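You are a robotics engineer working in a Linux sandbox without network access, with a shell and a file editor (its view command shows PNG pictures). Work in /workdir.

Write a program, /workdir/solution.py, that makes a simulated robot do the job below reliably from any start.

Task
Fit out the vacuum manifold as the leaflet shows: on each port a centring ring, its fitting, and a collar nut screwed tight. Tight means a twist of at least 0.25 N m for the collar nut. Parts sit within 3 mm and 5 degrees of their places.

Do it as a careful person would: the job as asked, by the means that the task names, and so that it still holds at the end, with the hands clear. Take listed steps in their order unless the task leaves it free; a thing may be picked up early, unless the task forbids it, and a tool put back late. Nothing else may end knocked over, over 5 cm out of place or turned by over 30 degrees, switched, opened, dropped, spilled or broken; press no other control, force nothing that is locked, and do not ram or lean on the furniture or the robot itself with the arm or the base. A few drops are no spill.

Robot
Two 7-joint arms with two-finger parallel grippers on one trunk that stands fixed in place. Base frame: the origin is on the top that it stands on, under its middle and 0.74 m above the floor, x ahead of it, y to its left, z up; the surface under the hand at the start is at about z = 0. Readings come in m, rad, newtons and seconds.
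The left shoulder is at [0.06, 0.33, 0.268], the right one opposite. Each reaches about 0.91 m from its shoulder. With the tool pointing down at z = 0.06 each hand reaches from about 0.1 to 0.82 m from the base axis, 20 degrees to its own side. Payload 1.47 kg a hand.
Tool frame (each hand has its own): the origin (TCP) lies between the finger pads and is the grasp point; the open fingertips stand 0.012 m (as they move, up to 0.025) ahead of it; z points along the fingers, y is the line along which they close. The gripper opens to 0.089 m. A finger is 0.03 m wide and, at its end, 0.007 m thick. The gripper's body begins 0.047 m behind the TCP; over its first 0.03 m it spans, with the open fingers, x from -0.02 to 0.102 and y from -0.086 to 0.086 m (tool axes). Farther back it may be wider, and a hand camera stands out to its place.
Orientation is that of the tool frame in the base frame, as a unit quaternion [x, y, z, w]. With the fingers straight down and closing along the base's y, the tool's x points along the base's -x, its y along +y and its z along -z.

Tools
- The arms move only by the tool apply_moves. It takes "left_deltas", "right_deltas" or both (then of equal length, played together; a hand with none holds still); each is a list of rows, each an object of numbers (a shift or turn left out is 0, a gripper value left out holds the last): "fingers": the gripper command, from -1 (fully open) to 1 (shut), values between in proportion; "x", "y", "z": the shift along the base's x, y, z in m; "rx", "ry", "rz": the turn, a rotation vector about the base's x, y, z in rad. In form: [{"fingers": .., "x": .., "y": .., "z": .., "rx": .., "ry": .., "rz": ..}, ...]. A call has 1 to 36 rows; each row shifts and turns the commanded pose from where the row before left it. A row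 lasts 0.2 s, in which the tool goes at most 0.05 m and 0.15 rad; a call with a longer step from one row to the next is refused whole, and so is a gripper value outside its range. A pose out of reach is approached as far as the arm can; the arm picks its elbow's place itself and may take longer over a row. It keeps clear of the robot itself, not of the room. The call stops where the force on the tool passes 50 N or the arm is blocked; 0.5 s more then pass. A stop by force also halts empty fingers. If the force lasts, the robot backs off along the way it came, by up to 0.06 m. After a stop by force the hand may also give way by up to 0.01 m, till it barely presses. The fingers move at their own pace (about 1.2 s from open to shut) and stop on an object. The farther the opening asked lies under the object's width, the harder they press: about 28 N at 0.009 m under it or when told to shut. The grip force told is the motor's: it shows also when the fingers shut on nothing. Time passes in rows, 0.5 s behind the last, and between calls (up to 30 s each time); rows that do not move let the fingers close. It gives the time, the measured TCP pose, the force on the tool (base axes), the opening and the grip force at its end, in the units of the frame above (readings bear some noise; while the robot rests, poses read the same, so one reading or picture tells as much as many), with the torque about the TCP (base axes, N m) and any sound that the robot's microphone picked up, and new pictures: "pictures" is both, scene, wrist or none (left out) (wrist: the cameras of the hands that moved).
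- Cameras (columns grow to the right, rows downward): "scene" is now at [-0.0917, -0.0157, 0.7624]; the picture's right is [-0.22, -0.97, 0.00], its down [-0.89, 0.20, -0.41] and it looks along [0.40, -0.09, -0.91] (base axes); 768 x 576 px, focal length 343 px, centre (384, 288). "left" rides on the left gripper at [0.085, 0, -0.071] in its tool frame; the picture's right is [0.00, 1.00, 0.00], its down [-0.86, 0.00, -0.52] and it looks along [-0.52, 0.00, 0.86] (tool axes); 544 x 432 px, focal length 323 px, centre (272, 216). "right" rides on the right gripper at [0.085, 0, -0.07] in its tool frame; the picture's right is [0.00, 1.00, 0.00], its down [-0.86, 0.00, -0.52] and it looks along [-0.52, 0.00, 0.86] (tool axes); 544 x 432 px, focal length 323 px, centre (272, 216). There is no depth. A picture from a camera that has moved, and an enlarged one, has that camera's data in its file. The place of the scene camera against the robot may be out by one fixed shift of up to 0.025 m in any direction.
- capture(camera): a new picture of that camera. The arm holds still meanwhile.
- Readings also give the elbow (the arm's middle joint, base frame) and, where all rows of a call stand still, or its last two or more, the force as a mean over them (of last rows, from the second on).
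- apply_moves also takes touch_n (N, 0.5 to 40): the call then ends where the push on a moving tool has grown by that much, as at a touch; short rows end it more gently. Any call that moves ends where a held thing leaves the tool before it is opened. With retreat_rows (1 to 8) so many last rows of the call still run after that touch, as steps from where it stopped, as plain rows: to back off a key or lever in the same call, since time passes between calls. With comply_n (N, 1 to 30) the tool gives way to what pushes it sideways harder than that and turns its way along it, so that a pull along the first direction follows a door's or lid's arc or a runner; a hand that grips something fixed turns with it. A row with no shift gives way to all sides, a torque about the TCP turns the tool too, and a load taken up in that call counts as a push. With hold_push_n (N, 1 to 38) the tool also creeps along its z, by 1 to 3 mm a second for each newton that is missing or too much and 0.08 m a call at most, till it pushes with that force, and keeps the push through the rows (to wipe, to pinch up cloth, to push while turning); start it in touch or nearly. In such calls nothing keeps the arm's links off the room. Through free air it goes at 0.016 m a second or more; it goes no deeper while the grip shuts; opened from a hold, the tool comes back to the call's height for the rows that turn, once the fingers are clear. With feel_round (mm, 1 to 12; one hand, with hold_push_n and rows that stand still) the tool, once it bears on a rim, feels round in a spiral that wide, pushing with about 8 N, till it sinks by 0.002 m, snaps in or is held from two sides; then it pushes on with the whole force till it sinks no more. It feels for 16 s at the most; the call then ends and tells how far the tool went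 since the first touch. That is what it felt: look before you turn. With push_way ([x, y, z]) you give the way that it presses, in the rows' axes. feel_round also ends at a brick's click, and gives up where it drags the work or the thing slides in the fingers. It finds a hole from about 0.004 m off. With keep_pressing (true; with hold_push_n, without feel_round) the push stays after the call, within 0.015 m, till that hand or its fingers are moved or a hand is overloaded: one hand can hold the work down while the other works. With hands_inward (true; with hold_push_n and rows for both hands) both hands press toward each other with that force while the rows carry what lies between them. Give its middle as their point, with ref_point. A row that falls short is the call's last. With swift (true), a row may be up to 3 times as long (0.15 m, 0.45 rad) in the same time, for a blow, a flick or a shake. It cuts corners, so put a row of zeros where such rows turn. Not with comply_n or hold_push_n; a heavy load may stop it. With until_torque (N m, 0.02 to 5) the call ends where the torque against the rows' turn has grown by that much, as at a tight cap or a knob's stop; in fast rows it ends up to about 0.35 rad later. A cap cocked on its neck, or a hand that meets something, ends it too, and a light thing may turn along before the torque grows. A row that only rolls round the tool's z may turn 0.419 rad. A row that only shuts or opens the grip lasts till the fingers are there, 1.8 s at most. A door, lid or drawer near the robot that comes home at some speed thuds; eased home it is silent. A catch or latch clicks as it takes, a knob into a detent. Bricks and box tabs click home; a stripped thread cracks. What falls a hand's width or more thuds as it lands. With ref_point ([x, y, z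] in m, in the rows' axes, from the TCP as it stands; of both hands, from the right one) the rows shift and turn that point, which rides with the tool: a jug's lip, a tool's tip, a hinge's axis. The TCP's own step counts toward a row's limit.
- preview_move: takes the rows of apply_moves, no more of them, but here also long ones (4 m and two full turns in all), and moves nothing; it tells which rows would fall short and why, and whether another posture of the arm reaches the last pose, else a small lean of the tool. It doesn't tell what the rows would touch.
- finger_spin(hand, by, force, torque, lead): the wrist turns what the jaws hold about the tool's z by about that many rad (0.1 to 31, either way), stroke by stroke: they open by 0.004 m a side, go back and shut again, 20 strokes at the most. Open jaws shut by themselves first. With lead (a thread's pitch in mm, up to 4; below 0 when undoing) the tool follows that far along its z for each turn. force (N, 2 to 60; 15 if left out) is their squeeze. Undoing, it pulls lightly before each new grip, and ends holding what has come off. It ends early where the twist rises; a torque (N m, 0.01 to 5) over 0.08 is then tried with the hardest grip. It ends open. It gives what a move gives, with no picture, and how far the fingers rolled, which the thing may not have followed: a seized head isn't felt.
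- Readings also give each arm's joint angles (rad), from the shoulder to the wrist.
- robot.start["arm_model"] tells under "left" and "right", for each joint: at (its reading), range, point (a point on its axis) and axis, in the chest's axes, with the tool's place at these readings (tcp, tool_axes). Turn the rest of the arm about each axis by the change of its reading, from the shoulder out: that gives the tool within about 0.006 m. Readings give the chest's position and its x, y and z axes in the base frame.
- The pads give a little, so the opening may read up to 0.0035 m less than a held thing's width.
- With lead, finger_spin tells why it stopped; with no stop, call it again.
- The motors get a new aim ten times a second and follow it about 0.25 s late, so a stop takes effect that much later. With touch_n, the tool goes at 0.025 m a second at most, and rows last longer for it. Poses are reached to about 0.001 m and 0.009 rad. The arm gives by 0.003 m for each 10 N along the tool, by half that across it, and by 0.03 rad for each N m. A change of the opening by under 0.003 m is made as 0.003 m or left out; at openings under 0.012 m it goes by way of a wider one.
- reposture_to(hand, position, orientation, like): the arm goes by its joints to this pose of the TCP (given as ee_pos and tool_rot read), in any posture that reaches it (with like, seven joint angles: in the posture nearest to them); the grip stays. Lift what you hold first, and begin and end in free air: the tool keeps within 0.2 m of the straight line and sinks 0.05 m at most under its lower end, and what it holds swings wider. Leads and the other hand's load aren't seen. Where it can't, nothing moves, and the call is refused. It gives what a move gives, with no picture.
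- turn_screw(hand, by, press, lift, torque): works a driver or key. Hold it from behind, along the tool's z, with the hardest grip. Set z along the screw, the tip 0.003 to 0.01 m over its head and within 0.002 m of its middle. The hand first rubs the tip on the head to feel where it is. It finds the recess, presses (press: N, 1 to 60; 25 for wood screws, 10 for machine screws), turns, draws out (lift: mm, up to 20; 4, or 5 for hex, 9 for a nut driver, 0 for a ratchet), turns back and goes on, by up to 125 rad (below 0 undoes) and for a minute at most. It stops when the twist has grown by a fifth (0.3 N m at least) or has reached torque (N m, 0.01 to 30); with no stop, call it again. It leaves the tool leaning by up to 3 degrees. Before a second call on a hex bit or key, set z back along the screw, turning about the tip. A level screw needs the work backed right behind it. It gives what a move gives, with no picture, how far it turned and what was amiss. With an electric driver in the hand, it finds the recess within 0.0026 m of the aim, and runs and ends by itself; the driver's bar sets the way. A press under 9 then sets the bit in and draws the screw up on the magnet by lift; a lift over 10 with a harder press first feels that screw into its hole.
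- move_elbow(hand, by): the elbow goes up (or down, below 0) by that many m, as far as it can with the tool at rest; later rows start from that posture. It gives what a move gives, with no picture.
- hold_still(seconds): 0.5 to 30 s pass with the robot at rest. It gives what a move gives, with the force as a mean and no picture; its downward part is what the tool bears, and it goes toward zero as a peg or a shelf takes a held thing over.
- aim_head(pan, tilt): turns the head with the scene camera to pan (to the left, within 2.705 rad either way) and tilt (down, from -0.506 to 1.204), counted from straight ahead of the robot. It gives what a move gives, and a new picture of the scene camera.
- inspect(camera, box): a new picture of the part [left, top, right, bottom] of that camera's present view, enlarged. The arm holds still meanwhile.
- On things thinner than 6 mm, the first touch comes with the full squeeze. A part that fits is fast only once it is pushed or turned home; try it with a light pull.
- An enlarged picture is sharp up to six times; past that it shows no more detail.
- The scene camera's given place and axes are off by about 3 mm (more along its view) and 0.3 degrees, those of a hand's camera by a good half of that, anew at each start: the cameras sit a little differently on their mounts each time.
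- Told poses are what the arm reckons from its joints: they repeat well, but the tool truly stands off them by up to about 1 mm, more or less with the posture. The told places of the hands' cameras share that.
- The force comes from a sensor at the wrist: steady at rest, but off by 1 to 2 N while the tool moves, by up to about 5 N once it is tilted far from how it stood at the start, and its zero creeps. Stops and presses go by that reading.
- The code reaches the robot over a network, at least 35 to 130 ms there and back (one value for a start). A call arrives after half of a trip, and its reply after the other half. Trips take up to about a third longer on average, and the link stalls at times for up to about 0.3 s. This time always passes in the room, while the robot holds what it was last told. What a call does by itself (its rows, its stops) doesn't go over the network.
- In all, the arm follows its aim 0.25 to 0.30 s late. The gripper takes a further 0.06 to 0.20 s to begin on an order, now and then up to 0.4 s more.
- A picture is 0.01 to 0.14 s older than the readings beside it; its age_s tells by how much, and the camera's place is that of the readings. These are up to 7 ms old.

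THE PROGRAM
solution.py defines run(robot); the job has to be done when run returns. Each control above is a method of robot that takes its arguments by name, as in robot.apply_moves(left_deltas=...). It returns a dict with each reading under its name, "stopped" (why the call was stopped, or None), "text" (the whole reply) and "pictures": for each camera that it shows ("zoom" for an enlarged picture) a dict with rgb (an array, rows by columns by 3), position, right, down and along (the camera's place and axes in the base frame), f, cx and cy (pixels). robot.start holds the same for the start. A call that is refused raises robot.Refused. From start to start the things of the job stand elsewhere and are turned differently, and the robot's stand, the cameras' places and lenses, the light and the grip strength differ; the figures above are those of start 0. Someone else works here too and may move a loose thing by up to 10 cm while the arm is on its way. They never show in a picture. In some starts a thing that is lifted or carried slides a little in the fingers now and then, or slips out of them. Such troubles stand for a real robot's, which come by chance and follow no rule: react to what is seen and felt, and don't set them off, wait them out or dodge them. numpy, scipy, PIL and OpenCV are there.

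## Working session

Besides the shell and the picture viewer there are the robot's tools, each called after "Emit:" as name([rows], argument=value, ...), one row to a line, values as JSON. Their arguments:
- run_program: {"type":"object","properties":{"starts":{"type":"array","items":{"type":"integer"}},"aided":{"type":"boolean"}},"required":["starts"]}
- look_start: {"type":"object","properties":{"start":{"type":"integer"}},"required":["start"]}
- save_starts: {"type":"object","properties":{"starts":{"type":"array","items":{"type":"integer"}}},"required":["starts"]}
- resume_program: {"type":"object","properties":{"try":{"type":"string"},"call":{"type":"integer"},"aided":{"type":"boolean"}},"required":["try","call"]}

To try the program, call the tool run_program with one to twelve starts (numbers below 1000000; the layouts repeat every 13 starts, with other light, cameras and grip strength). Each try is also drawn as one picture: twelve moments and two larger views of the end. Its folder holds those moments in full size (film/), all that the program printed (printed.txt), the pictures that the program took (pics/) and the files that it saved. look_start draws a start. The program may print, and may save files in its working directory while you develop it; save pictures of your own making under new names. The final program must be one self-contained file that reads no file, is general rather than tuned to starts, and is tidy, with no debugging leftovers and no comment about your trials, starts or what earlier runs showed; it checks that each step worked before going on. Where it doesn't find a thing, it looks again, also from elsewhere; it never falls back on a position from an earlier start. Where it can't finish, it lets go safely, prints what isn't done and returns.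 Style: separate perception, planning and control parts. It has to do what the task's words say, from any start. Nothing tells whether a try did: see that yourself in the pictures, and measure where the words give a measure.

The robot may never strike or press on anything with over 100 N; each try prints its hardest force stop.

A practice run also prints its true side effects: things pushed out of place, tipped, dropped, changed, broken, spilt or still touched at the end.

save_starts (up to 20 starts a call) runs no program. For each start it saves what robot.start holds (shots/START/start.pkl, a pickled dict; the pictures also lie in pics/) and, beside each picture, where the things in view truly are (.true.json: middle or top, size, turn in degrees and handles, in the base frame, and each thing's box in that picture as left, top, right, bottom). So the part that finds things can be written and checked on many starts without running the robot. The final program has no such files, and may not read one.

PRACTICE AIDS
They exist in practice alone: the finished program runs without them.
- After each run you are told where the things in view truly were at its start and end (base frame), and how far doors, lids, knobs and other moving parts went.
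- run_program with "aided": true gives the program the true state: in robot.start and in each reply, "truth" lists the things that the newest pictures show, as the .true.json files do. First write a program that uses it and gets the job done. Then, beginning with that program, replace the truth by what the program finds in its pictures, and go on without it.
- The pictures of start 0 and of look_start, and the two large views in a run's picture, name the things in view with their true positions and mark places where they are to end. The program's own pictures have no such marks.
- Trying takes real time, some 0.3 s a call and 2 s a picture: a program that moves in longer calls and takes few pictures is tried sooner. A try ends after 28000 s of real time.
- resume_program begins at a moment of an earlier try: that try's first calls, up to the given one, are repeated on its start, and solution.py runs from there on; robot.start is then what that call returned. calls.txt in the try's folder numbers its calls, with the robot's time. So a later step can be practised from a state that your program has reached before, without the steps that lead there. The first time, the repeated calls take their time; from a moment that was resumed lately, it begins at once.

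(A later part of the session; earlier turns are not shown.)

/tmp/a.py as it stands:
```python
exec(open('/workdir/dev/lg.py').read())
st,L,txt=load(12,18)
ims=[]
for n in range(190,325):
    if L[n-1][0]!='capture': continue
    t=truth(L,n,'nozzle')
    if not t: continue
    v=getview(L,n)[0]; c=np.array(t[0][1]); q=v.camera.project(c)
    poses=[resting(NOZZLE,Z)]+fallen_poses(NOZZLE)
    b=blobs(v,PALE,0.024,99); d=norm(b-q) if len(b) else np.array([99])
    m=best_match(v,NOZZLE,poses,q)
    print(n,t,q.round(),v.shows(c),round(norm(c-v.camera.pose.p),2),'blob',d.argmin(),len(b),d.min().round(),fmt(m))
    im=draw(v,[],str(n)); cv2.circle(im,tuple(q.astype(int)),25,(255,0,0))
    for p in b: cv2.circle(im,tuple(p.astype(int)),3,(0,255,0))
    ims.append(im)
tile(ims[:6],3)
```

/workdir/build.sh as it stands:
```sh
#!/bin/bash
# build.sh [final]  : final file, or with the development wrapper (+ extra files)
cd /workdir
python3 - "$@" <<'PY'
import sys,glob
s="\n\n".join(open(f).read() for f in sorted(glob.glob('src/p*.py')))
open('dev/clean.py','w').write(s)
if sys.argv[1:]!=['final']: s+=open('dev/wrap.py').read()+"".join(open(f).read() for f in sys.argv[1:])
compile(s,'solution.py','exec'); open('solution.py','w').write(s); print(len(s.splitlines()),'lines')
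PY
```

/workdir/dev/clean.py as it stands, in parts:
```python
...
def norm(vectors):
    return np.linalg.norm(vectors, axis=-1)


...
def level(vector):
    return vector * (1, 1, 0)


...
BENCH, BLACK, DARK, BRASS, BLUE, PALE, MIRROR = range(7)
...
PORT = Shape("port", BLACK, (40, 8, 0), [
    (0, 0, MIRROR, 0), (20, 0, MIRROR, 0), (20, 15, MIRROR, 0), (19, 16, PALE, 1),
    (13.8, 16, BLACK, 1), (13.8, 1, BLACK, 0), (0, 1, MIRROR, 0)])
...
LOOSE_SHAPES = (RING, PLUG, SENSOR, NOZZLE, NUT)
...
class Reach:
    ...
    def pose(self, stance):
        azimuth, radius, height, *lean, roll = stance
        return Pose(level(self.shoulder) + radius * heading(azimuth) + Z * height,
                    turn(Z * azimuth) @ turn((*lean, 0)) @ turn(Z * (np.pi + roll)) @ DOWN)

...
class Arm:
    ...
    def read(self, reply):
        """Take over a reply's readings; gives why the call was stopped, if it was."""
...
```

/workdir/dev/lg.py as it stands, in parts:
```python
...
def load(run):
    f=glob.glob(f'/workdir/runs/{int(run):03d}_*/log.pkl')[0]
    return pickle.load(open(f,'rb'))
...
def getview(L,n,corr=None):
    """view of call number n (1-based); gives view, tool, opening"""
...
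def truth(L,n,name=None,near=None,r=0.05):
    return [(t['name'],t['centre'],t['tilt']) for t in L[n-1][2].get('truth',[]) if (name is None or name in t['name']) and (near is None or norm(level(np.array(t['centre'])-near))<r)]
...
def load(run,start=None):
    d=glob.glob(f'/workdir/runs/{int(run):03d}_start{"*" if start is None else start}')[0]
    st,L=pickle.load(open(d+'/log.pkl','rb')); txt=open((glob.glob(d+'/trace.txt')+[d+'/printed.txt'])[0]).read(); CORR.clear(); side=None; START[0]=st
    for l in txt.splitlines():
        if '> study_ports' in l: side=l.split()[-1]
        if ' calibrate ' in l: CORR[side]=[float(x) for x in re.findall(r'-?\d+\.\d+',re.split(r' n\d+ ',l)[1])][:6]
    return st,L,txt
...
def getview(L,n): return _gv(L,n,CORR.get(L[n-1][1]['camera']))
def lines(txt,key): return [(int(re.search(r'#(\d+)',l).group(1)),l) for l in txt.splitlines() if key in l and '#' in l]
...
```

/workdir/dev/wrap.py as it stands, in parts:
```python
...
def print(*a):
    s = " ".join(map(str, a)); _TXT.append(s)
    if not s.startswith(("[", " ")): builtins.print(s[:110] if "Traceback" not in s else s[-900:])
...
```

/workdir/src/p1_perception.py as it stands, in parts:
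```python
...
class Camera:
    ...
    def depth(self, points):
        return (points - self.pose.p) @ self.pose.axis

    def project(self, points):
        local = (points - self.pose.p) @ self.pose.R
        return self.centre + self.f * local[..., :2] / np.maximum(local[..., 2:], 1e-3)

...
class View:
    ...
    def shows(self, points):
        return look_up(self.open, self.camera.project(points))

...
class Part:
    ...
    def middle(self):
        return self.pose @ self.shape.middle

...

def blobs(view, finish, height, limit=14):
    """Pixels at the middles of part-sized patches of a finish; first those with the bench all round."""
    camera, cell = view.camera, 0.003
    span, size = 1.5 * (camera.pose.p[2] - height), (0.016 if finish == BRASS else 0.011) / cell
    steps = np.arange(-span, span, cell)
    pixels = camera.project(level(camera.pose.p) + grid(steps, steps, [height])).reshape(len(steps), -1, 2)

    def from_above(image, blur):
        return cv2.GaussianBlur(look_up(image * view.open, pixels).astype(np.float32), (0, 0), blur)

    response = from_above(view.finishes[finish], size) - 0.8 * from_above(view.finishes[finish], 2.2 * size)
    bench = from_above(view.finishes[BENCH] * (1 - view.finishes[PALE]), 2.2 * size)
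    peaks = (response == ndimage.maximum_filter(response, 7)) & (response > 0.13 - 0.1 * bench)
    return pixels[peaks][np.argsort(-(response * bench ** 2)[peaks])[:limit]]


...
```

```bash
cd /workdir && cat > /tmp/b.py <<'E'
exec(open('/workdir/dev/lg.py').read())
import collections
stat=collections.defaultdict(list)
for s in (0,1,3,4,5,6,7,8,9,10,11,12):
    st,L,txt=load(11,s)
    cal=lines(txt,' calibrate ')
    M=np.array(eval(re.findall(r'<pose (\[[^\]]*\])',cal[-1][1])[1]))/1000 if cal else None
    for n in range(1,min(len(L),150)):
        if L[n-1][0]!='capture': continue
        v,tool,op=getview(L,n)
        if tool.p[2]<0.07: continue
        for sh in LOOSE_SHAPES:
            ts=[np.array(t[1]) for t in truth(L,n,sh.name) if t[1][2]<0.03]
            ts=[t for t in ts if v.shows(sh.hull+level(t)).all() and norm(t-v.camera.pose.p)<0.56]
            if not ts: continue
            b=blobs(v,sh.cue,sh.middle[2],99)
            for t in ts:
                d=norm(b-v.camera.project(t))*v.camera.depth(t)/v.camera.f
                k=np.flatnonzero(d<0.03); stat[sh.name].append(int(k[0]) if len(k) else 99)
        if cal and n<cal[-1][0]:
            b=blobs(v,BLACK,0.068,99)
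            for y in (-.09,0,.09):
                t=M+(0,y,0.072)
                if v.shows(PORT.hull+t-Z*0.012).all() and norm(t-v.camera.pose.p)<0.45:
                    d=norm(b-v.camera.project(t))*v.camera.depth(t)/v.camera.f
                    k=np.flatnonzero(d<0.012); stat['port'].append(int(k[0]) if len(k) else 99)
for k,x in stat.items(): print(k,sorted(collections.Counter(x).items()))
E
python3 /tmp/b.py
```

```text
vent plug [(0, 16), (1, 16), (2, 14), (3, 8), (4, 5), (5, 2), (7, 2), (8, 2), (10, 1), (99, 1)]
vacuum sensor [(0, 77)]
collar nut [(0, 104), (1, 53), (2, 18), (3, 3), (4, 3), (5, 1), (8, 1)]
centring ring [(0, 125), (1, 60), (2, 30), (3, 6), (4, 6), (5, 5), (6, 3), (7, 2), (8, 1), (9, 3), (13, 1), (99, 2)]
hose nozzle [(0, 58), (1, 4), (99, 1)]
port [(0, 3), (1, 8), (2, 16), (3, 28), (4, 28), (5, 27), (6, 22), (7, 13), (8, 15), (9, 10), (10, 15), (11, 7), (12, 8), (13, 9), (14, 4), (15, 1), (16, 2), (19, 1)]
```

```bash
cd /workdir && sed -i 's/-(response \* bench \*\* 2)\[peaks\]/-(response * bench)[peaks]/' src/p1_perception.py && bash build.sh && (python3 /tmp/a.py | cut -c1-100 | grep True > /tmp/a.txt & python3 /tmp/b.py; wait; cat /tmp/a.txt)
```

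```text
1749 lines
vent plug [(0, 19), (1, 22), (2, 7), (3, 7), (4, 6), (5, 1), (6, 2), (7, 1), (9, 1), (99, 1)]
vacuum sensor [(0, 77)]
collar nut [(0, 104), (1, 55), (2, 21), (3, 2), (8, 1)]
centring ring [(0, 118), (1, 53), (2, 26), (3, 10), (4, 11), (5, 4), (6, 2), (7, 6), (8, 2), (9, 3), (10, 2), (11, 2), (13, 3), (99, 2)]
hose nozzle [(0, 61), (1, 1), (99, 1)]
port [(0, 9), (1, 21), (2, 31), (3, 34), (4, 21), (5, 18), (6, 23), (7, 16), (8, 9), (9, 9), (10, 8), (11, 8), (12, 6), (13, 3), (14, 1)]
190 [('hose nozzle', [0.12, 0.131, 0.013], 104)] [441. 272.] True 0.42 blob 1 19 6.0 <nozzle [140.6,
191 [('hose nozzle', [0.12, 0.131, 0.013], 104)] [441. 272.] True 0.42 blob 1 16 6.0 <nozzle [140.7,
209 [('hose nozzle', [0.12, 0.131, 0.013], 104)] [366. 262.] True 0.53 blob 0 39 5.0 <nozzle [144.6,
215 [('hose nozzle', [0.12, 0.131, 0.013], 104)] [430. 231.] True 0.52 blob 0 40 3.0 <nozzle [144.3,
224 [('hose nozzle', [0.12, 0.131, 0.013], 104)] [321. 367.] True 0.71 blob 1 55 3.0 <nozzle [145.5,
233 [('hose nozzle', [0.12, 0.131, 0.013], 104)] [391. 133.] True 0.43 blob 0 34 2.0 <nozzle [145.5,
239 [('hose nozzle', [0.12, 0.131, 0.013], 104)] [502. 197.] True 0.54 blob 1 52 4.0 <nozzle [145.6,
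248 [('hose nozzle', [0.12, 0.131, 0.013], 104)] [480. 272.] True 0.61 blob 1 50 4.0 <nozzle [144.5,
296 [('hose nozzle', [0.12, 0.131, 0.013], 104)] [377. 402.] True 0.85 blob 27 51 12.0 <nozzle [151.
300 [('hose nozzle', [0.12, 0.131, 0.013], 104)] [179. 263.] True 0.53 blob 0 38 4.0 <nozzle [144.5,
307 [('hose nozzle', [0.12, 0.131, 0.013], 104)] [296. 379.] True 0.74 blob 1 52 3.0 <nozzle [144.2,
315 [('hose nozzle', [0.12, 0.131, 0.013], 104)] [274. 333.] True 0.19 blob 2 10 29.0 <nozzle [145.7
318 [('hose nozzle', [0.12, 0.133, 0.013], 104)] [274. 299.] True 0.13 blob 0 3 56.0 <nozzle [144.8,
```

```bash
cd /workdir && sed -i 's/height, limit=14/height, limit=18/' src/p1_perception.py && bash build.sh
```

```text
1749 lines
```

Emit:
run_program(starts=[12,19,25,20,21,22,23,24,27,28,29,30], aided=true)

```text
start 12: the program ran to its end; ended at 714 s after 276 calls; force stops 0; side effects: none; picture: runs/015_start12/film.png
truly, at the start (base frame, m): centring ring middle [0.442, -0.124, 0.007], turned 45.0 degrees; vent plug middle [0.145, -0.173, 0.024], turned -38.0 degrees; centring ring middle [0.367, -0.146, 0.007], turned 59.0 degrees; vacuum sensor middle [0.216, -0.223, 0.026], turned -79.0 degrees; centring ring middle [0.13, -0.061, 0.007], turned -97.0 degrees; hose nozzle middle [0.325, -0.322, 0.024], turned 44.0 degrees; collar nut middle [0.372, -0.584, 0.013], turned -154.0 degrees; collar nut middle [0.085, -0.571, 0.013], turned 155.0 degrees; collar nut middle [0.195, -0.419, 0.013], turned -56.0 degrees; thermometer pocket middle [0.138, -0.769, 0.05], turned -90.0 degrees; stem thermometer middle [0.2, -0.769, 0.049], turned -90.0 degrees; leaflet middle [0.539, 0.172, 0.133], turned -90.0 degrees; stirrer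 gland middle [0.262, -0.769, 0.077], turned -90.0 degrees; hand nut middle [0.26, 0.126, 0.084], turned -90.0 degrees; scrap tray middle [0.29, -0.013, 0.018], turned -90.0 degrees; pump cover middle [0.26, 0.172, 0.077], turned -90.0 degrees
truly, at the end (base frame, m): centring ring middle [0.26, -0.318, 0.079], turned 74.0 degrees; vent plug middle [0.26, -0.318, 0.106], turned -98.0 degrees; centring ring middle [0.26, -0.408, 0.079], turned 8.0 degrees; vacuum sensor middle [0.26, -0.408, 0.108], turned -139.0 degrees; hose nozzle middle [0.26, -0.499, 0.106], turned -18.0 degrees; collar nut middle [0.26, -0.318, 0.08], turned -142.0 degrees; collar nut middle [0.26, -0.498, 0.08], turned 160.0 degrees; collar nut middle [0.26, -0.408, 0.08], turned -86.0 degrees; hand nut middle [0.26, 0.218, 0.084], turned -90.0 degrees
The manifold is fitted out.
sim 714.0 real 749 cpu 37 calls 276 pics 77

start 19: the program ran to its end; ended at 952 s after 359 calls; force stops 0; side effects: none; picture: runs/015_start19/film.png
truly, at the start (base frame, m): centring ring middle [0.06, -0.08, 0.007], turned 71.0 degrees; vent plug middle [0.35, 0.132, 0.024], turned -2.0 degrees; centring ring middle [0.265, 0.029, 0.007], turned -91.0 degrees; vacuum sensor middle [0.313, -0.046, 0.026], turned 47.0 degrees; centring ring middle [0.095, 0.119, 0.007], turned -166.0 degrees; hose nozzle middle [0.079, -0.157, 0.024], turned -97.0 degrees; collar nut middle [0.326, -0.343, 0.013], turned 173.0 degrees; collar nut middle [0.243, -0.364, 0.013], turned 75.0 degrees; collar nut middle [0.362, -0.182, 0.013], turned -43.0 degrees; leaflet middle [0.535, -0.194, 0.133], turned -93.0 degrees; paddle stirrer middle [0.425, -0.615, 0.09], turned -90.0 degrees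; glass kettle middle [0.253, -0.775, 0.07], turned -90.0 degrees; leaflet middle [0.574, -0.775, 0.133], turned -90.0 degrees; head plate middle [0.102, -0.645, 0.022], turned 90.0 degrees; leaflet middle [0.489, 0.422, 0.133], turned -90.0 degrees
truly, at the end (base frame, m): vent plug middle [0.209, -0.067, 0.106], turned -43.0 degrees; vacuum sensor middle [0.211, -0.158, 0.108], turned 37.0 degrees; hose nozzle middle [0.21, -0.248, 0.106], turned -113.0 degrees; collar nut middle [0.21, -0.158, 0.08], turned -140.0 degrees; collar nut middle [0.21, -0.248, 0.08], turned 54.0 degrees; collar nut middle [0.21, -0.068, 0.08], turned -2.0 degrees; stirrer gland middle [0.212, -0.519, 0.077], turned -90.0 degrees; hand nut middle [0.21, 0.468, 0.084], turned -90.0 degrees; stem thermometer middle [0.15, -0.519, 0.049], turned -90.0 degrees; pump cover middle [0.21, 0.422, 0.077], turned -90.0 degrees; thermometer pocket middle [0.088, -0.519, 0.05], turned -90.0 degrees; paddle stirrer middle [0.425, -0.615, 0.09], turned -90.0 degrees; gland cap middle [0.25, -0.63, 0.007], turned -90.0 degrees; glass kettle middle [0.253, -0.775, 0.07], turned -90.0 degrees; head plate middle [0.102, -0.645, 0.022], turned 90.0 degrees; leaflet middle [0.489, 0.422, 0.133], turned -90.0 degrees
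Trying again: stopped in row 5 (left hand): the held thing left the tool; the commanded pose is now the measur
Trying again: stopped in row 4 (right hand): the held thing left the tool; the commanded pose is now the measu
The manifold is fitted out.
sim 952.2 real 894 cpu 35 calls 359 pics 78

start 25: the program ran to its end; ended at 677 s after 275 calls; force stops 0; side effects: none; picture: runs/015_start25/film.png
truly, at the start (base frame, m): centring ring middle [0.442, -0.125, 0.007], turned 45.0 degrees; vent plug middle [0.145, -0.173, 0.024], turned -38.0 degrees; centring ring middle [0.367, -0.147, 0.007], turned 59.0 degrees; vacuum sensor middle [0.216, -0.223, 0.026], turned -79.0 degrees; centring ring middle [0.13, -0.061, 0.007], turned -97.0 degrees; hose nozzle middle [0.325, -0.322, 0.024], turned 44.0 degrees; collar nut middle [0.372, -0.585, 0.013], turned -154.0 degrees; collar nut middle [0.085, -0.571, 0.013], turned 155.0 degrees; collar nut middle [0.194, -0.419, 0.013], turned -56.0 degrees; thermometer pocket middle [0.138, -0.769, 0.05], turned -90.0 degrees; stem thermometer middle [0.2, -0.769, 0.049], turned -90.0 degrees; leaflet middle [0.539, 0.172, 0.133], turned -90.0 degrees; stirrer gland middle [0.262, -0.769, 0.077], turned -90.0 degrees; hand nut middle [0.26, 0.126, 0.084], turned -90.0 degrees; scrap tray middle [0.29, -0.013, 0.018], turned -90.0 degrees; pump cover middle [0.26, 0.172, 0.077], turned -90.0 degrees
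truly, at the end (base frame, m): centring ring middle [0.26, -0.318, 0.079], turned 74.0 degrees; vent plug middle [0.261, -0.318, 0.106], turned -97.0 degrees; centring ring middle [0.26, -0.408, 0.079], turned 8.0 degrees; vacuum sensor middle [0.26, -0.408, 0.108], turned -138.0 degrees; hose nozzle middle [0.26, -0.498, 0.106], turned -18.0 degrees; collar nut middle [0.26, -0.318, 0.08], turned -127.0 degrees; collar nut middle [0.26, -0.498, 0.08], turned 152.0 degrees; collar nut middle [0.26, -0.408, 0.08], turned -46.0 degrees; hand nut middle [0.26, 0.218, 0.084], turned -90.0 degrees
The manifold is fitted out.
sim 676.5 real 689 cpu 35 calls 275 pics 72

start 20: the program ran to its end; ended at 792 s after 388 calls; force stops 0; side effects: none; picture: runs/015_start20/film.png
truly, at the start (base frame, m): centring ring middle [0.35, -0.035, 0.007], turned -161.0 degrees; vent plug middle [0.363, -0.218, 0.024], turned -19.0 degrees; centring ring middle [0.359, 0.029, 0.007], turned 57.0 degrees; vacuum sensor middle [0.211, 0.076, 0.026], turned -31.0 degrees; centring ring middle [0.026, 0.097, 0.007], turned -108.0 degrees; hose nozzle middle [0.266, 0.18, 0.024], turned -34.0 degrees; collar nut middle [0.155, -0.128, 0.013], turned 26.0 degrees; collar nut middle [0.328, -0.302, 0.013], turned -35.0 degrees; collar nut middle [0.499, -0.359, 0.013], turned 167.0 degrees; leaflet middle [0.529, -0.09, 0.133], turned -94.0 degrees; stirrer gland middle [0.262, -0.469, 0.077], turned -90.0 degrees; stem thermometer middle [0.2, -0.469, 0.049], turned -90.0 degrees; scrap tray middle [0.29, 0.287, 0.018], turned -90.0 degrees; paddle stirrer middle [0.475, -0.565, 0.09], turned -90.0 degrees; gland cap middle [0.3, -0.58, 0.007], turned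 -90.0 degrees
truly, at the end (base frame, m): vent plug middle [0.26, -0.018, 0.105], turned 9.0 degrees; centring ring middle [0.26, -0.107, 0.079], turned 38.0 degrees; vacuum sensor middle [0.261, -0.108, 0.108], turned -50.0 degrees; hose nozzle middle [0.261, -0.198, 0.106], turned -70.0 degrees; collar nut middle [0.26, -0.018, 0.08], turned -76.0 degrees; collar nut middle [0.26, -0.108, 0.08], turned -25.0 degrees; collar nut middle [0.26, -0.198, 0.08], turned 138.0 degrees; hand nut middle [0.26, 0.518, 0.084], turned -90.0 degrees; stirrer gland middle [0.262, -0.469, 0.077], turned -90.0 degrees; stem thermometer middle [0.2, -0.469, 0.049], turned -90.0 degrees; pump cover middle [0.26, 0.472, 0.077], turned -90.0 degrees; hand nut middle [0.26, 0.426, 0.084], turned -90.0 degrees; bearing plate middle [0.26, 0.472, 0.061], turned -90.0 degrees; wear plate middle [0.26, 0.472, 0.052], turned -90.0 degrees; thermometer pocket middle [0.138, -0.469, 0.05], turned -90.0 degrees; glass kettle middle [0.303, -0.725, 0.07], turned -90.0 degrees
Trying again: stopped in row 6 (right hand): the held thing left the tool; the commanded pose is now the measu
Trying again: the hose nozzle does not sit as it should.
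Trying again: the hose nozzle does not sit as it should.
Trying again: stopped in row 5 (right hand): the held thing left the tool; the commanded pose is now the measu
Trying again: the hose nozzle does not sit as it should.
Trying again: the hose nozzle does not sit as it should.
The manifold is fitted out.
sim 791.7 real 778 cpu 33 calls 388 pics 103

start 21: the program ran to its end; ended at 2920 s after 651 calls; force stops 0; side effects: none; picture: runs/015_start21/film.png
truly, at the start (base frame, m): centring ring middle [0.347, -0.041, 0.007], turned 88.0 degrees; vent plug middle [0.443, 0.181, 0.024], turned 10.0 degrees; centring ring middle [0.403, -0.047, 0.007], turned 3.0 degrees; vacuum sensor middle [0.347, 0.046, 0.026], turned -8.0 degrees; centring ring middle [0.289, 0.182, 0.007], turned 11.0 degrees; hose nozzle middle [0.145, -0.093, 0.024], turned -59.0 degrees; collar nut middle [0.4, -0.15, 0.013], turned 120.0 degrees; collar nut middle [0.144, -0.188, 0.013], turned 71.0 degrees; collar nut middle [0.323, -0.334, 0.013], turned -71.0 degrees; leaflet middle [0.56, -0.173, 0.133], turned -91.0 degrees; stirrer gland middle [0.262, -0.469, 0.077], turned -90.0 degrees; stem thermometer middle [0.2, -0.469, 0.049], turned -90.0 degrees; paddle stirrer middle [0.475, -0.565, 0.09], turned -90.0 degrees; gland cap middle [0.3, -0.58, 0.007], turned -90.0 degrees; scrap tray middle [0.29, 0.287, 0.018], turned -90.0 degrees
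truly, at the end (base frame, m): vent plug middle [0.26, -0.018, 0.106], turned -31.0 degrees; vacuum sensor middle [0.259, -0.108, 0.102], turned -33.0 degrees; hose nozzle middle [0.26, -0.198, 0.106], turned -51.0 degrees; collar nut middle [0.26, -0.018, 0.08], turned 140.0 degrees; collar nut middle [0.144, -0.188, 0.013], turned 71.0 degrees; collar nut middle [0.26, -0.108, 0.086], turned -34.0 degrees; hand nut middle [0.26, 0.518, 0.084], turned -90.0 degrees; stirrer gland middle [0.262, -0.469, 0.077], turned -90.0 degrees; stem thermometer middle [0.2, -0.469, 0.049], turned -90.0 degrees; pump cover middle [0.26, 0.472, 0.077], turned -90.0 degrees; hand nut middle [0.26, 0.426, 0.084], turned -90.0 degrees; bearing plate middle [0.26, 0.472, 0.061], turned -90.0 degrees; wear plate middle [0.26, 0.472, 0.052], turned -90.0 degrees; thermometer pocket middle [0.138, -0.469, 0.05], turned -90.0 degrees; glass kettle middle [0.303, -0.725, 0.07], turned -90.0 degrees; gland cap middle [0.3, -0.58, 0.007], turned -90.0 degrees
Trying again: the centring ring is no longer where it was.
Stopped: too many steps went wrong.
Not done: the collar nut on GAUGE, the collar nut on HOSE.
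sim 2920.2 real 3605 cpu 47 calls 651 pics 107

start 22: the program ran to its end; ended at 645 s after 267 calls; force stops 0; side effects: none; picture: runs/015_start22/film.png
truly, at the start (base frame, m): centring ring middle [0.297, 0.067, 0.007], turned 179.0 degrees; vent plug middle [0.373, -0.06, 0.024], turned -174.0 degrees; centring ring middle [0.082, -0.026, 0.007], turned 63.0 degrees; vacuum sensor middle [0.429, 0.207, 0.026], turned 170.0 degrees; centring ring middle [0.134, -0.179, 0.007], turned 50.0 degrees; hose nozzle middle [0.275, 0.167, 0.024], turned 53.0 degrees; collar nut middle [0.331, -0.156, 0.013], turned 71.0 degrees; collar nut middle [0.257, -0.318, 0.013], turned 80.0 degrees; collar nut middle [0.17, -0.045, 0.013], turned -20.0 degrees; leaflet middle [0.549, -0.068, 0.133], turned -90.0 degrees; paddle stirrer middle [0.475, -0.565, 0.09], turned -90.0 degrees; gland cap middle [0.3, -0.58, 0.007], turned -90.0 degrees; scrap tray middle [0.29, 0.287, 0.018], turned -90.0 degrees; glass kettle middle [0.303, -0.725, 0.07], turned -90.0 degrees
truly, at the end (base frame, m): vent plug middle [0.259, -0.018, 0.106], turned 177.0 degrees; vacuum sensor middle [0.26, -0.108, 0.108], turned 121.0 degrees; hose nozzle middle [0.259, -0.198, 0.106], turned 24.0 degrees; collar nut middle [0.26, -0.108, 0.08], turned 36.0 degrees; collar nut middle [0.26, -0.198, 0.08], turned 73.0 degrees; collar nut middle [0.26, -0.018, 0.08], turned 0.0 degrees; hand nut middle [0.26, 0.518, 0.084], turned -90.0 degrees; stirrer gland middle [0.262, -0.469, 0.077], turned -90.0 degrees; stem thermometer middle [0.2, -0.469, 0.049], turned -90.0 degrees; pump cover middle [0.26, 0.472, 0.077], turned -90.0 degrees; hand nut middle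 [0.26, 0.426, 0.084], turned -90.0 degrees; bearing plate middle [0.26, 0.472, 0.061], turned -90.0 degrees; wear plate middle [0.26, 0.472, 0.052], turned -90.0 degrees; thermometer pocket middle [0.138, -0.469, 0.05], turned -90.0 degrees; glass kettle middle [0.303, -0.725, 0.07], turned -90.0 degrees; gland cap middle [0.3, -0.58, 0.007], turned -90.0 degrees
The manifold is fitted out.
sim 645.4 real 651 cpu 28 calls 267 pics 65

start 23: the program ran to its end; ended at 631 s after 263 calls; force stops 0; side effects: none; picture: runs/015_start23/film.png
truly, at the start (base frame, m): centring ring middle [0.22, 0.18, 0.007], turned -8.0 degrees; vent plug middle [0.292, 0.12, 0.024], turned -82.0 degrees; centring ring middle [0.355, 0.013, 0.007], turned 112.0 degrees; vacuum sensor middle [0.152, 0.115, 0.026], turned -34.0 degrees; centring ring middle [0.138, 0.054, 0.007], turned -97.0 degrees; hose nozzle middle [0.164, -0.016, 0.024], turned -62.0 degrees; collar nut middle [0.361, -0.073, 0.013], turned -9.0 degrees; collar nut middle [0.38, -0.181, 0.013], turned 166.0 degrees; collar nut middle [0.132, -0.167, 0.013], turned 17.0 degrees; leaflet middle [0.566, -0.133, 0.133], turned -85.0 degrees; stirrer gland middle [0.262, -0.469, 0.077], turned -90.0 degrees; stem thermometer middle [0.2, -0.469, 0.049], turned -90.0 degrees; scrap tray middle [0.29, 0.287, 0.018], turned -90.0 degrees; paddle stirrer middle [0.475, -0.565, 0.09], turned -90.0 degrees; hand nut middle [0.26, 0.426, 0.084], turned -90.0 degrees
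truly, at the end (base frame, m): vent plug middle [0.259, -0.017, 0.106], turned -102.0 degrees; vacuum sensor middle [0.261, -0.107, 0.108], turned -35.0 degrees; hose nozzle middle [0.26, -0.198, 0.106], turned -63.0 degrees; collar nut middle [0.26, -0.108, 0.08], turned -22.0 degrees; collar nut middle [0.26, -0.018, 0.08], turned 160.0 degrees; collar nut middle [0.26, -0.198, 0.08], turned 93.0 degrees; hand nut middle [0.26, 0.518, 0.084], turned -90.0 degrees; stirrer gland middle [0.262, -0.469, 0.077], turned -90.0 degrees; stem thermometer middle [0.2, -0.469, 0.049], turned -90.0 degrees; pump cover middle [0.26, 0.472, 0.077], turned -90.0 degrees; hand nut middle [0.26, 0.426, 0.084], turned -90.0 degrees; bearing plate middle [0.26, 0.472, 0.061], turned -90.0 degrees; wear plate middle [0.26, 0.472, 0.052], turned -90.0 degrees; thermometer pocket middle [0.138, -0.469, 0.05], turned -90.0 degrees; glass kettle middle [0.303, -0.725, 0.07], turned -90.0 degrees; gland cap middle [0.3, -0.58, 0.007], turned -90.0 degrees
Trying again: the fingers did not get hold of the centring ring.
The manifold is fitted out.
sim 631.3 real 650 cpu 23 calls 263 pics 65

start 24: the program ran to its end; ended at 659 s after 287 calls; force stops 1, the hardest at 50 N; side effects: none; picture: runs/015_start24/film.png
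truly, at the start (base frame, m): centring ring middle [0.399, -0.063, 0.007], turned -87.0 degrees; vent plug middle [0.166, 0.112, 0.024], turned 148.0 degrees; centring ring middle [0.392, 0.019, 0.007], turned 65.0 degrees; vacuum sensor middle [0.191, 0.183, 0.026], turned 127.0 degrees; centring ring middle [0.47, 0.171, 0.007], turned 52.0 degrees; hose nozzle middle [0.153, -0.039, 0.024], turned 149.0 degrees; collar nut middle [0.212, -0.32, 0.013], turned 175.0 degrees; collar nut middle [0.365, -0.298, 0.013], turned -16.0 degrees; collar nut middle [0.342, -0.161, 0.013], turned -153.0 degrees; leaflet middle [0.579, -0.106, 0.133], turned -91.0 degrees; stirrer gland middle [0.262, -0.469, 0.077], turned -90.0 degrees; scrap tray middle [0.29, 0.287, 0.018], turned -90.0 degrees; stem thermometer middle [0.2, -0.469, 0.049], turned -90.0 degrees; paddle stirrer middle [0.475, -0.565, 0.09], turned -90.0 degrees; hand nut middle [0.26, 0.426, 0.084], turned -90.0 degrees; leaflet middle [0.539, 0.472, 0.133], turned -90.0 degrees
truly, at the end (base frame, m): vent plug middle [0.26, -0.017, 0.106], turned 149.0 degrees; vacuum sensor middle [0.26, -0.108, 0.108], turned 60.0 degrees; hose nozzle middle [0.261, -0.197, 0.106], turned 107.0 degrees; collar nut middle [0.26, -0.198, 0.08], turned -150.0 degrees; collar nut middle [0.26, -0.108, 0.08], turned 10.0 degrees; collar nut middle [0.26, -0.018, 0.08], turned -142.0 degrees; hand nut middle [0.26, 0.518, 0.084], turned -90.0 degrees; stirrer gland middle [0.262, -0.469, 0.077], turned -90.0 degrees; stem thermometer middle [0.2, -0.469, 0.049], turned -90.0 degrees; pump cover middle [0.26, 0.472, 0.077], turned -90.0 degrees; hand nut middle [0.26, 0.426, 0.084], turned -90.0 degrees; bearing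 plate middle [0.26, 0.472, 0.061], turned -90.0 degrees; wear plate middle [0.26, 0.472, 0.052], turned -90.0 degrees; thermometer pocket middle [0.138, -0.469, 0.05], turned -90.0 degrees; glass kettle middle [0.303, -0.725, 0.07], turned -90.0 degrees; gland cap middle [0.3, -0.58, 0.007], turned -90.0 degrees
Trying again: stopped in row 7 (right hand): the force on the tool passed its limit at 50 N (the readings are 
The manifold is fitted out.
sim 658.5 real 675 cpu 21 calls 287 pics 69

start 27: the program ran to its end; ended at 1444 s after 1188 calls; force stops 0; side effects: none; picture: runs/015_start27/film.png
truly, at the start (base frame, m): centring ring middle [0.262, -0.199, 0.007], turned 146.0 degrees; vent plug middle [0.18, -0.326, 0.024], turned -93.0 degrees; centring ring middle [0.129, -0.119, 0.007], turned 113.0 degrees; vacuum sensor middle [0.435, -0.096, 0.026], turned 166.0 degrees; centring ring middle [0.367, -0.276, 0.007], turned -28.0 degrees; hose nozzle middle [0.136, -0.487, 0.024], turned 136.0 degrees; collar nut middle [0.363, -0.515, 0.013], turned -55.0 degrees; collar nut middle [0.118, -0.588, 0.013], turned 42.0 degrees; collar nut middle [0.391, -0.367, 0.013], turned 76.0 degrees; stem thermometer middle [0.2, -0.769, 0.049], turned -90.0 degrees; stirrer gland middle [0.262, -0.769, 0.077], turned -90.0 degrees; thermometer pocket middle [0.138, -0.769, 0.05], turned -90.0 degrees; hand nut middle [0.26, 0.126, 0.084], turned -90.0 degrees; scrap tray middle [0.29, -0.013, 0.018], turned -90.0 degrees; leaflet middle [0.539, 0.172, 0.133], turned -90.0 degrees; pump cover middle [0.26, 0.172, 0.077], turned -90.0 degrees
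truly, at the end (base frame, m): centring ring middle [0.26, -0.408, 0.079], turned 97.0 degrees; vent plug middle [0.18, -0.326, 0.024], turned -93.0 degrees; centring ring middle [0.261, -0.498, 0.079], turned 13.0 degrees; vacuum sensor middle [0.435, -0.096, 0.026], turned 166.0 degrees; centring ring middle [0.26, -0.318, 0.079], turned -38.0 degrees; hose nozzle middle [0.136, -0.487, 0.024], turned 136.0 degrees; collar nut middle [0.363, -0.515, 0.013], turned -55.0 degrees; collar nut middle [0.118, -0.588, 0.013], turned 42.0 degrees; collar nut middle [0.391, -0.367, 0.013], turned 76.0 degrees; stirrer gland middle [0.262, -0.769, 0.077], turned -90.0 degrees; stem thermometer middle [0.2, -0.769, 0.049], turned -90.0 degrees; thermometer pocket middle [0.138, -0.769, 0.05], turned -90.0 degrees; hand nut middle [0.26, 0.218, 0.084], turned -90.0 degrees
 again: the vent plug is no longer where it was.
Trying again: the vent plug is no longer where it was.
Trying again: the vent plug is no longer where it was.
Trying again: the vent plug is no longer where it was.
Trying again: the vent plug is no longer where it was.
Trying again: the vent plug is no longer where it was.
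Trying again: the vent plug is no longer where it was.
Trying again: the vent plug is no longer where it was.
Trying again: the vent plug is no longer where it was.
Trying again: the vent plug is no longer where it was.
Trying again: the vent plug is no longer where it was.
Trying again: the vent plug is no longer where it was.
Trying again: the vent plug is no longer where it was.
Trying again: the vent plug is no longer where it was.
Trying again: the vent plug is no longer where it was.
Trying again: the vent plug is no longer where it was.
Trying again: the vent plug is no longer where it was.
Trying again: the vent plug is no longer where it was.
Trying again: the vent plug is no longer where it was.
Trying again: the vent plug is no longer where it was.
Trying again: the vent plug is no longer where it was.
Trying again: the vent plug is no longer where it was.
Trying again: the vent plug is no longer where it was.
Trying again: the vent plug is no longer where it was.
Trying again: the vent plug is no longer where it was.
Trying again: the vent plug is no longer where it was.
Trying again: the vent plug is no longer where it was.
Trying again: the vent plug is no longer where it was.
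Trying again: the vent plug is no longer where it was.
Trying again: the vent plug is no longer where it was.
Trying again: the vent plug is no longer where it was.
Trying again: the vent plug is no longer where it was.
Trying again: the vent plug is no longer where it was.
Trying again: the vent plug is no longer where it was.
Trying again: the vent plug is no longer where it was.
Trying again: the vent plug is no longer where it was.
Trying again: the vent plug is no longer where it was.
Trying again: the vent plug is no longer where it was.
Trying again: the vent plug is no longer where it was.
Trying again: the vent plug is no longer where it was.
Trying again: the vent plug is no longer where it was.
Trying again: the vent plug is no longer where it was.
Stopped: too many steps went wrong.
Not done: the vent plug on VENT, the vacuum sensor on GAUGE, the hose nozzle on HOSE, the collar nut on VENT, 
sim 1443.8 real 1375 cpu 351 calls 1188 pics 465

start 28: the program ran to its end; ended at 883 s after 429 calls; force stops 0; side effects: none; picture: runs/015_start28/film.png
truly, at the start (base frame, m): centring ring middle [0.159, -0.016, 0.007], turned 81.0 degrees; vent plug middle [0.358, -0.2, 0.024], turned -53.0 degrees; centring ring middle [0.388, -0.073, 0.007], turned 118.0 degrees; vacuum sensor middle [0.378, 0.12, 0.026], turned 99.0 degrees; centring ring middle [0.22, 0.058, 0.007], turned 129.0 degrees; hose nozzle middle [0.299, 0.087, 0.024], turned -24.0 degrees; collar nut middle [0.333, -0.286, 0.013], turned -121.0 degrees; collar nut middle [0.397, -0.404, 0.013], turned -168.0 degrees; collar nut middle [0.146, -0.154, 0.013], turned 77.0 degrees; paddle stirrer middle [0.475, -0.615, 0.09], turned -90.0 degrees; leaflet middle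 [0.572, -0.138, 0.133], turned -97.0 degrees; gland cap middle [0.3, -0.63, 0.007], turned -90.0 degrees; head plate middle [0.152, -0.645, 0.022], turned 90.0 degrees
truly, at the end (base frame, m): vent plug middle [0.26, -0.069, 0.106], turned -58.0 degrees; vacuum sensor middle [0.26, -0.159, 0.108], turned 125.0 degrees; hose nozzle middle [0.26, -0.248, 0.106], turned -64.0 degrees; collar nut middle [0.26, -0.158, 0.08], turned -121.0 degrees; collar nut middle [0.26, -0.068, 0.08], turned -158.0 degrees; collar nut middle [0.26, -0.248, 0.08], turned -79.0 degrees; stirrer gland middle [0.262, -0.519, 0.077], turned -90.0 degrees; stem thermometer middle [0.2, -0.519, 0.049], turned -90.0 degrees; hand nut middle [0.26, 0.468, 0.084], turned -90.0 degrees; thermometer pocket middle [0.138, -0.519, 0.05], turned -90.0 degrees; pump cover middle [0.26, 0.422, 0.077], turned -90.0 degrees; bearing plate middle [0.26, 0.422, 0.061], turned -90.0 degrees; hand nut middle [0.26, 0.376, 0.084], turned -90.0 degrees; wear plate middle [0.26, 0.422, 0.052], turned -90.0 degrees; gland cap middle [0.3, -0.63, 0.007], turned -90.0 degrees; head plate middle [0.152, -0.645, 0.022], turned 90.0 degrees
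Trying again: stopped in row 4 (left hand): the held thing left the tool; the commanded pose is now the measur
Trying again: stopped in row 5 (right hand): the arm was blocked (hand on something outside); the commanded po
Trying again: stopped in row 3 (right hand): the arm was blocked (hand on something outside); the commanded po
Trying again: stopped in row 3 (right hand): the arm was blocked (hand on something outside); the commanded po
Trying again: stopped in row 3 (right hand): the arm was blocked (hand on something outside); the commanded po
Trying again: stopped in row 3 (right hand): the arm was blocked (hand on something outside); the commanded po
Trying again: stopped in row 3 (right hand): the arm was blocked (hand on something outside); the commanded po
Trying again: stopped in row 3 (right hand): the arm was blocked (hand on something outside); the commanded po
Trying again: stopped in row 3 (right hand): the arm was blocked (hand on something outside); the commanded po
Trying again: stopped in row 3 (right hand): the arm was blocked (hand on something outside); the commanded po
Trying again: stopped in row 3 (right hand): the arm was blocked (hand on something outside); the commanded po
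Trying again: stopped in row 3 (right hand): the arm was blocked (hand on something outside); the commanded po
Trying again: stopped in row 3 (right hand): the arm was blocked (hand on something outside); the commanded po
Trying again: stopped in row 3 (right hand): the arm was blocked; the commanded pose is now the measured one.
Trying again: stopped in row 2 (right hand): the arm was blocked (hand on something outside); the commanded po
Trying again: stopped in row 2 (right hand): the arm was blocked (hand on something outside); the commanded po
Trying again: stopped in row 2 (right hand): the arm was blocked; the commanded pose is now the measured one.
Trying again: stopped in row 2 (right hand): the arm was blocked; the commanded pose is now the measured one.
Trying again: stopped in row 2 (right hand): the arm was blocked; the commanded pose is now the measured one.
Trying again: stopped in row 3 (right hand): the arm was blocked; the commanded pose is now the measured one.
Trying again: stopped in row 15 (right hand): the held thing left the tool; the commanded pose is now the meas
Trying again: the collar nut is no longer where it was.
The manifold is fitted out.
sim 883.4 real 874 cpu 60 calls 429 pics 115

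start 29: the program ran to its end; ended at 887 s after 400 calls; force stops 0; side effects: none; picture: runs/015_start29/film.png
truly, at the start (base frame, m): centring ring middle [0.372, -0.077, 0.007], turned 23.0 degrees; vent plug middle [0.172, -0.062, 0.024], turned -84.0 degrees; centring ring middle [0.451, 0.202, 0.007], turned 164.0 degrees; vacuum sensor middle [0.135, 0.168, 0.026], turned -121.0 degrees; centring ring middle [0.156, -0.164, 0.007], turned 140.0 degrees; hose nozzle middle [0.226, 0.068, 0.024], turned -5.0 degrees; collar nut middle [0.337, 0.097, 0.013], turned 81.0 degrees; collar nut middle [0.36, -0.25, 0.013], turned 128.0 degrees; collar nut middle [0.377, -0.165, 0.013], turned -161.0 degrees; leaflet middle [0.588, -0.131, 0.133], turned -87.0 degrees; stirrer gland middle [0.262, -0.469, 0.077], turned -90.0 degrees; scrap tray middle [0.29, 0.287, 0.018], turned -90.0 degrees; stem thermometer middle [0.2, -0.469, 0.049], turned -90.0 degrees; hand nut middle [0.26, 0.426, 0.084], turned -90.0 degrees; paddle stirrer middle [0.475, -0.565, 0.09], turned -90.0 degrees
truly, at the end (base frame, m): vent plug middle [0.259, -0.017, 0.106], turned 145.0 degrees; vacuum sensor middle [0.26, -0.107, 0.108], turned -123.0 degrees; hose nozzle middle [0.26, -0.198, 0.106], turned -15.0 degrees; collar nut middle [0.26, -0.108, 0.08], turned 51.0 degrees; collar nut middle [0.26, -0.198, 0.08], turned 121.0 degrees; collar nut middle [0.26, -0.018, 0.08], turned 177.0 degrees; hand nut middle [0.26, 0.518, 0.084], turned -90.0 degrees; stirrer gland middle [0.262, -0.469, 0.077], turned -90.0 degrees; stem thermometer middle [0.2, -0.469, 0.049], turned -90.0 degrees; pump cover middle [0.26, 0.472, 0.077], turned -90.0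 degrees; hand nut middle [0.26, 0.426, 0.084], turned -90.0 degrees; bearing plate middle [0.26, 0.472, 0.061], turned -90.0 degrees; wear plate middle [0.26, 0.472, 0.052], turned -90.0 degrees; thermometer pocket middle [0.138, -0.469, 0.05], turned -90.0 degrees; glass kettle middle [0.303, -0.725, 0.07], turned -90.0 degrees; gland cap middle [0.3, -0.58, 0.007], turned -90.0 degrees
Trying again: stopped in row 4 (left hand): the held thing left the tool; the commanded pose is now the measur
Trying again: the fingers did not get hold of the centring ring.
Trying again: the fingers did not get hold of the centring ring.
Trying again: stopped in row 1 (left hand): the held thing left the tool; the commanded pose is now the measur
Trying again: stopped in row 4 (left hand): the held thing left the tool; the commanded pose is now the measur
The manifold is fitted out.
sim 886.9 real 839 cpu 56 calls 400 pics 94

start 30: the program ran to its end; ended at 702 s after 298 calls; force stops 0; side effects: none; picture: runs/015_start30/film.png
truly, at the start (base frame, m): centring ring middle [0.398, -0.183, 0.007], turned 98.0 degrees; vent plug middle [0.341, -0.266, 0.024], turned 108.0 degrees; centring ring middle [0.252, 0.099, 0.007], turned 147.0 degrees; vacuum sensor middle [0.338, -0.159, 0.026], turned -3.0 degrees; centring ring middle [0.115, 0.009, 0.007], turned -57.0 degrees; hose nozzle middle [0.461, 0.171, 0.024], turned 117.0 degrees; collar nut middle [0.2, -0.395, 0.013], turned 116.0 degrees; collar nut middle [0.192, -0.082, 0.013], turned 148.0 degrees; collar nut middle [0.399, -0.05, 0.013], turned -45.0 degrees; paddle stirrer middle [0.475, -0.565, 0.09], turned -90.0 degrees; leaflet middle [0.567, -0.138, 0.133], turned -89.0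 degrees; glass kettle middle [0.303, -0.725, 0.07], turned -90.0 degrees; leaflet middle [0.624, -0.725, 0.133], turned -90.0 degrees; scrap tray middle [0.29, 0.287, 0.018], turned -90.0 degrees; head plate middle [0.152, -0.595, 0.022], turned 90.0 degrees
truly, at the end (base frame, m): vent plug middle [0.259, -0.018, 0.106], turned 108.0 degrees; vacuum sensor middle [0.259, -0.108, 0.108], turned -3.0 degrees; hose nozzle middle [0.26, -0.199, 0.106], turned 67.0 degrees; collar nut middle [0.26, -0.198, 0.08], turned 126.0 degrees; collar nut middle [0.26, -0.108, 0.08], turned 124.0 degrees; collar nut middle [0.26, -0.018, 0.08], turned -36.0 degrees; hand nut middle [0.26, 0.518, 0.084], turned -90.0 degrees; stem thermometer middle [0.2, -0.47, 0.049], turned -89.0 degrees; stirrer gland middle [0.262, -0.469, 0.077], turned -90.0 degrees; pump cover middle [0.26, 0.472, 0.077], turned -90.0 degrees; hand nut middle [0.26, 0.426, 0.084], turned -90.0 degrees; bearing plate middle [0.26, 0.472, 0.061], turned -90.0 degrees; wear plate middle [0.26, 0.472, 0.052], turned -90.0 degrees; thermometer pocket middle [0.138, -0.469, 0.05], turned -90.0 degrees; glass kettle middle [0.303, -0.725, 0.07], turned -90.0 degrees; gland cap middle [0.3, -0.58, 0.007], turned -90.0 degrees
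Trying again: the hand met something on its way down.
The manifold is fitted out.
sim 701.5 real 693 cpu 32 calls 298 pics 69
```

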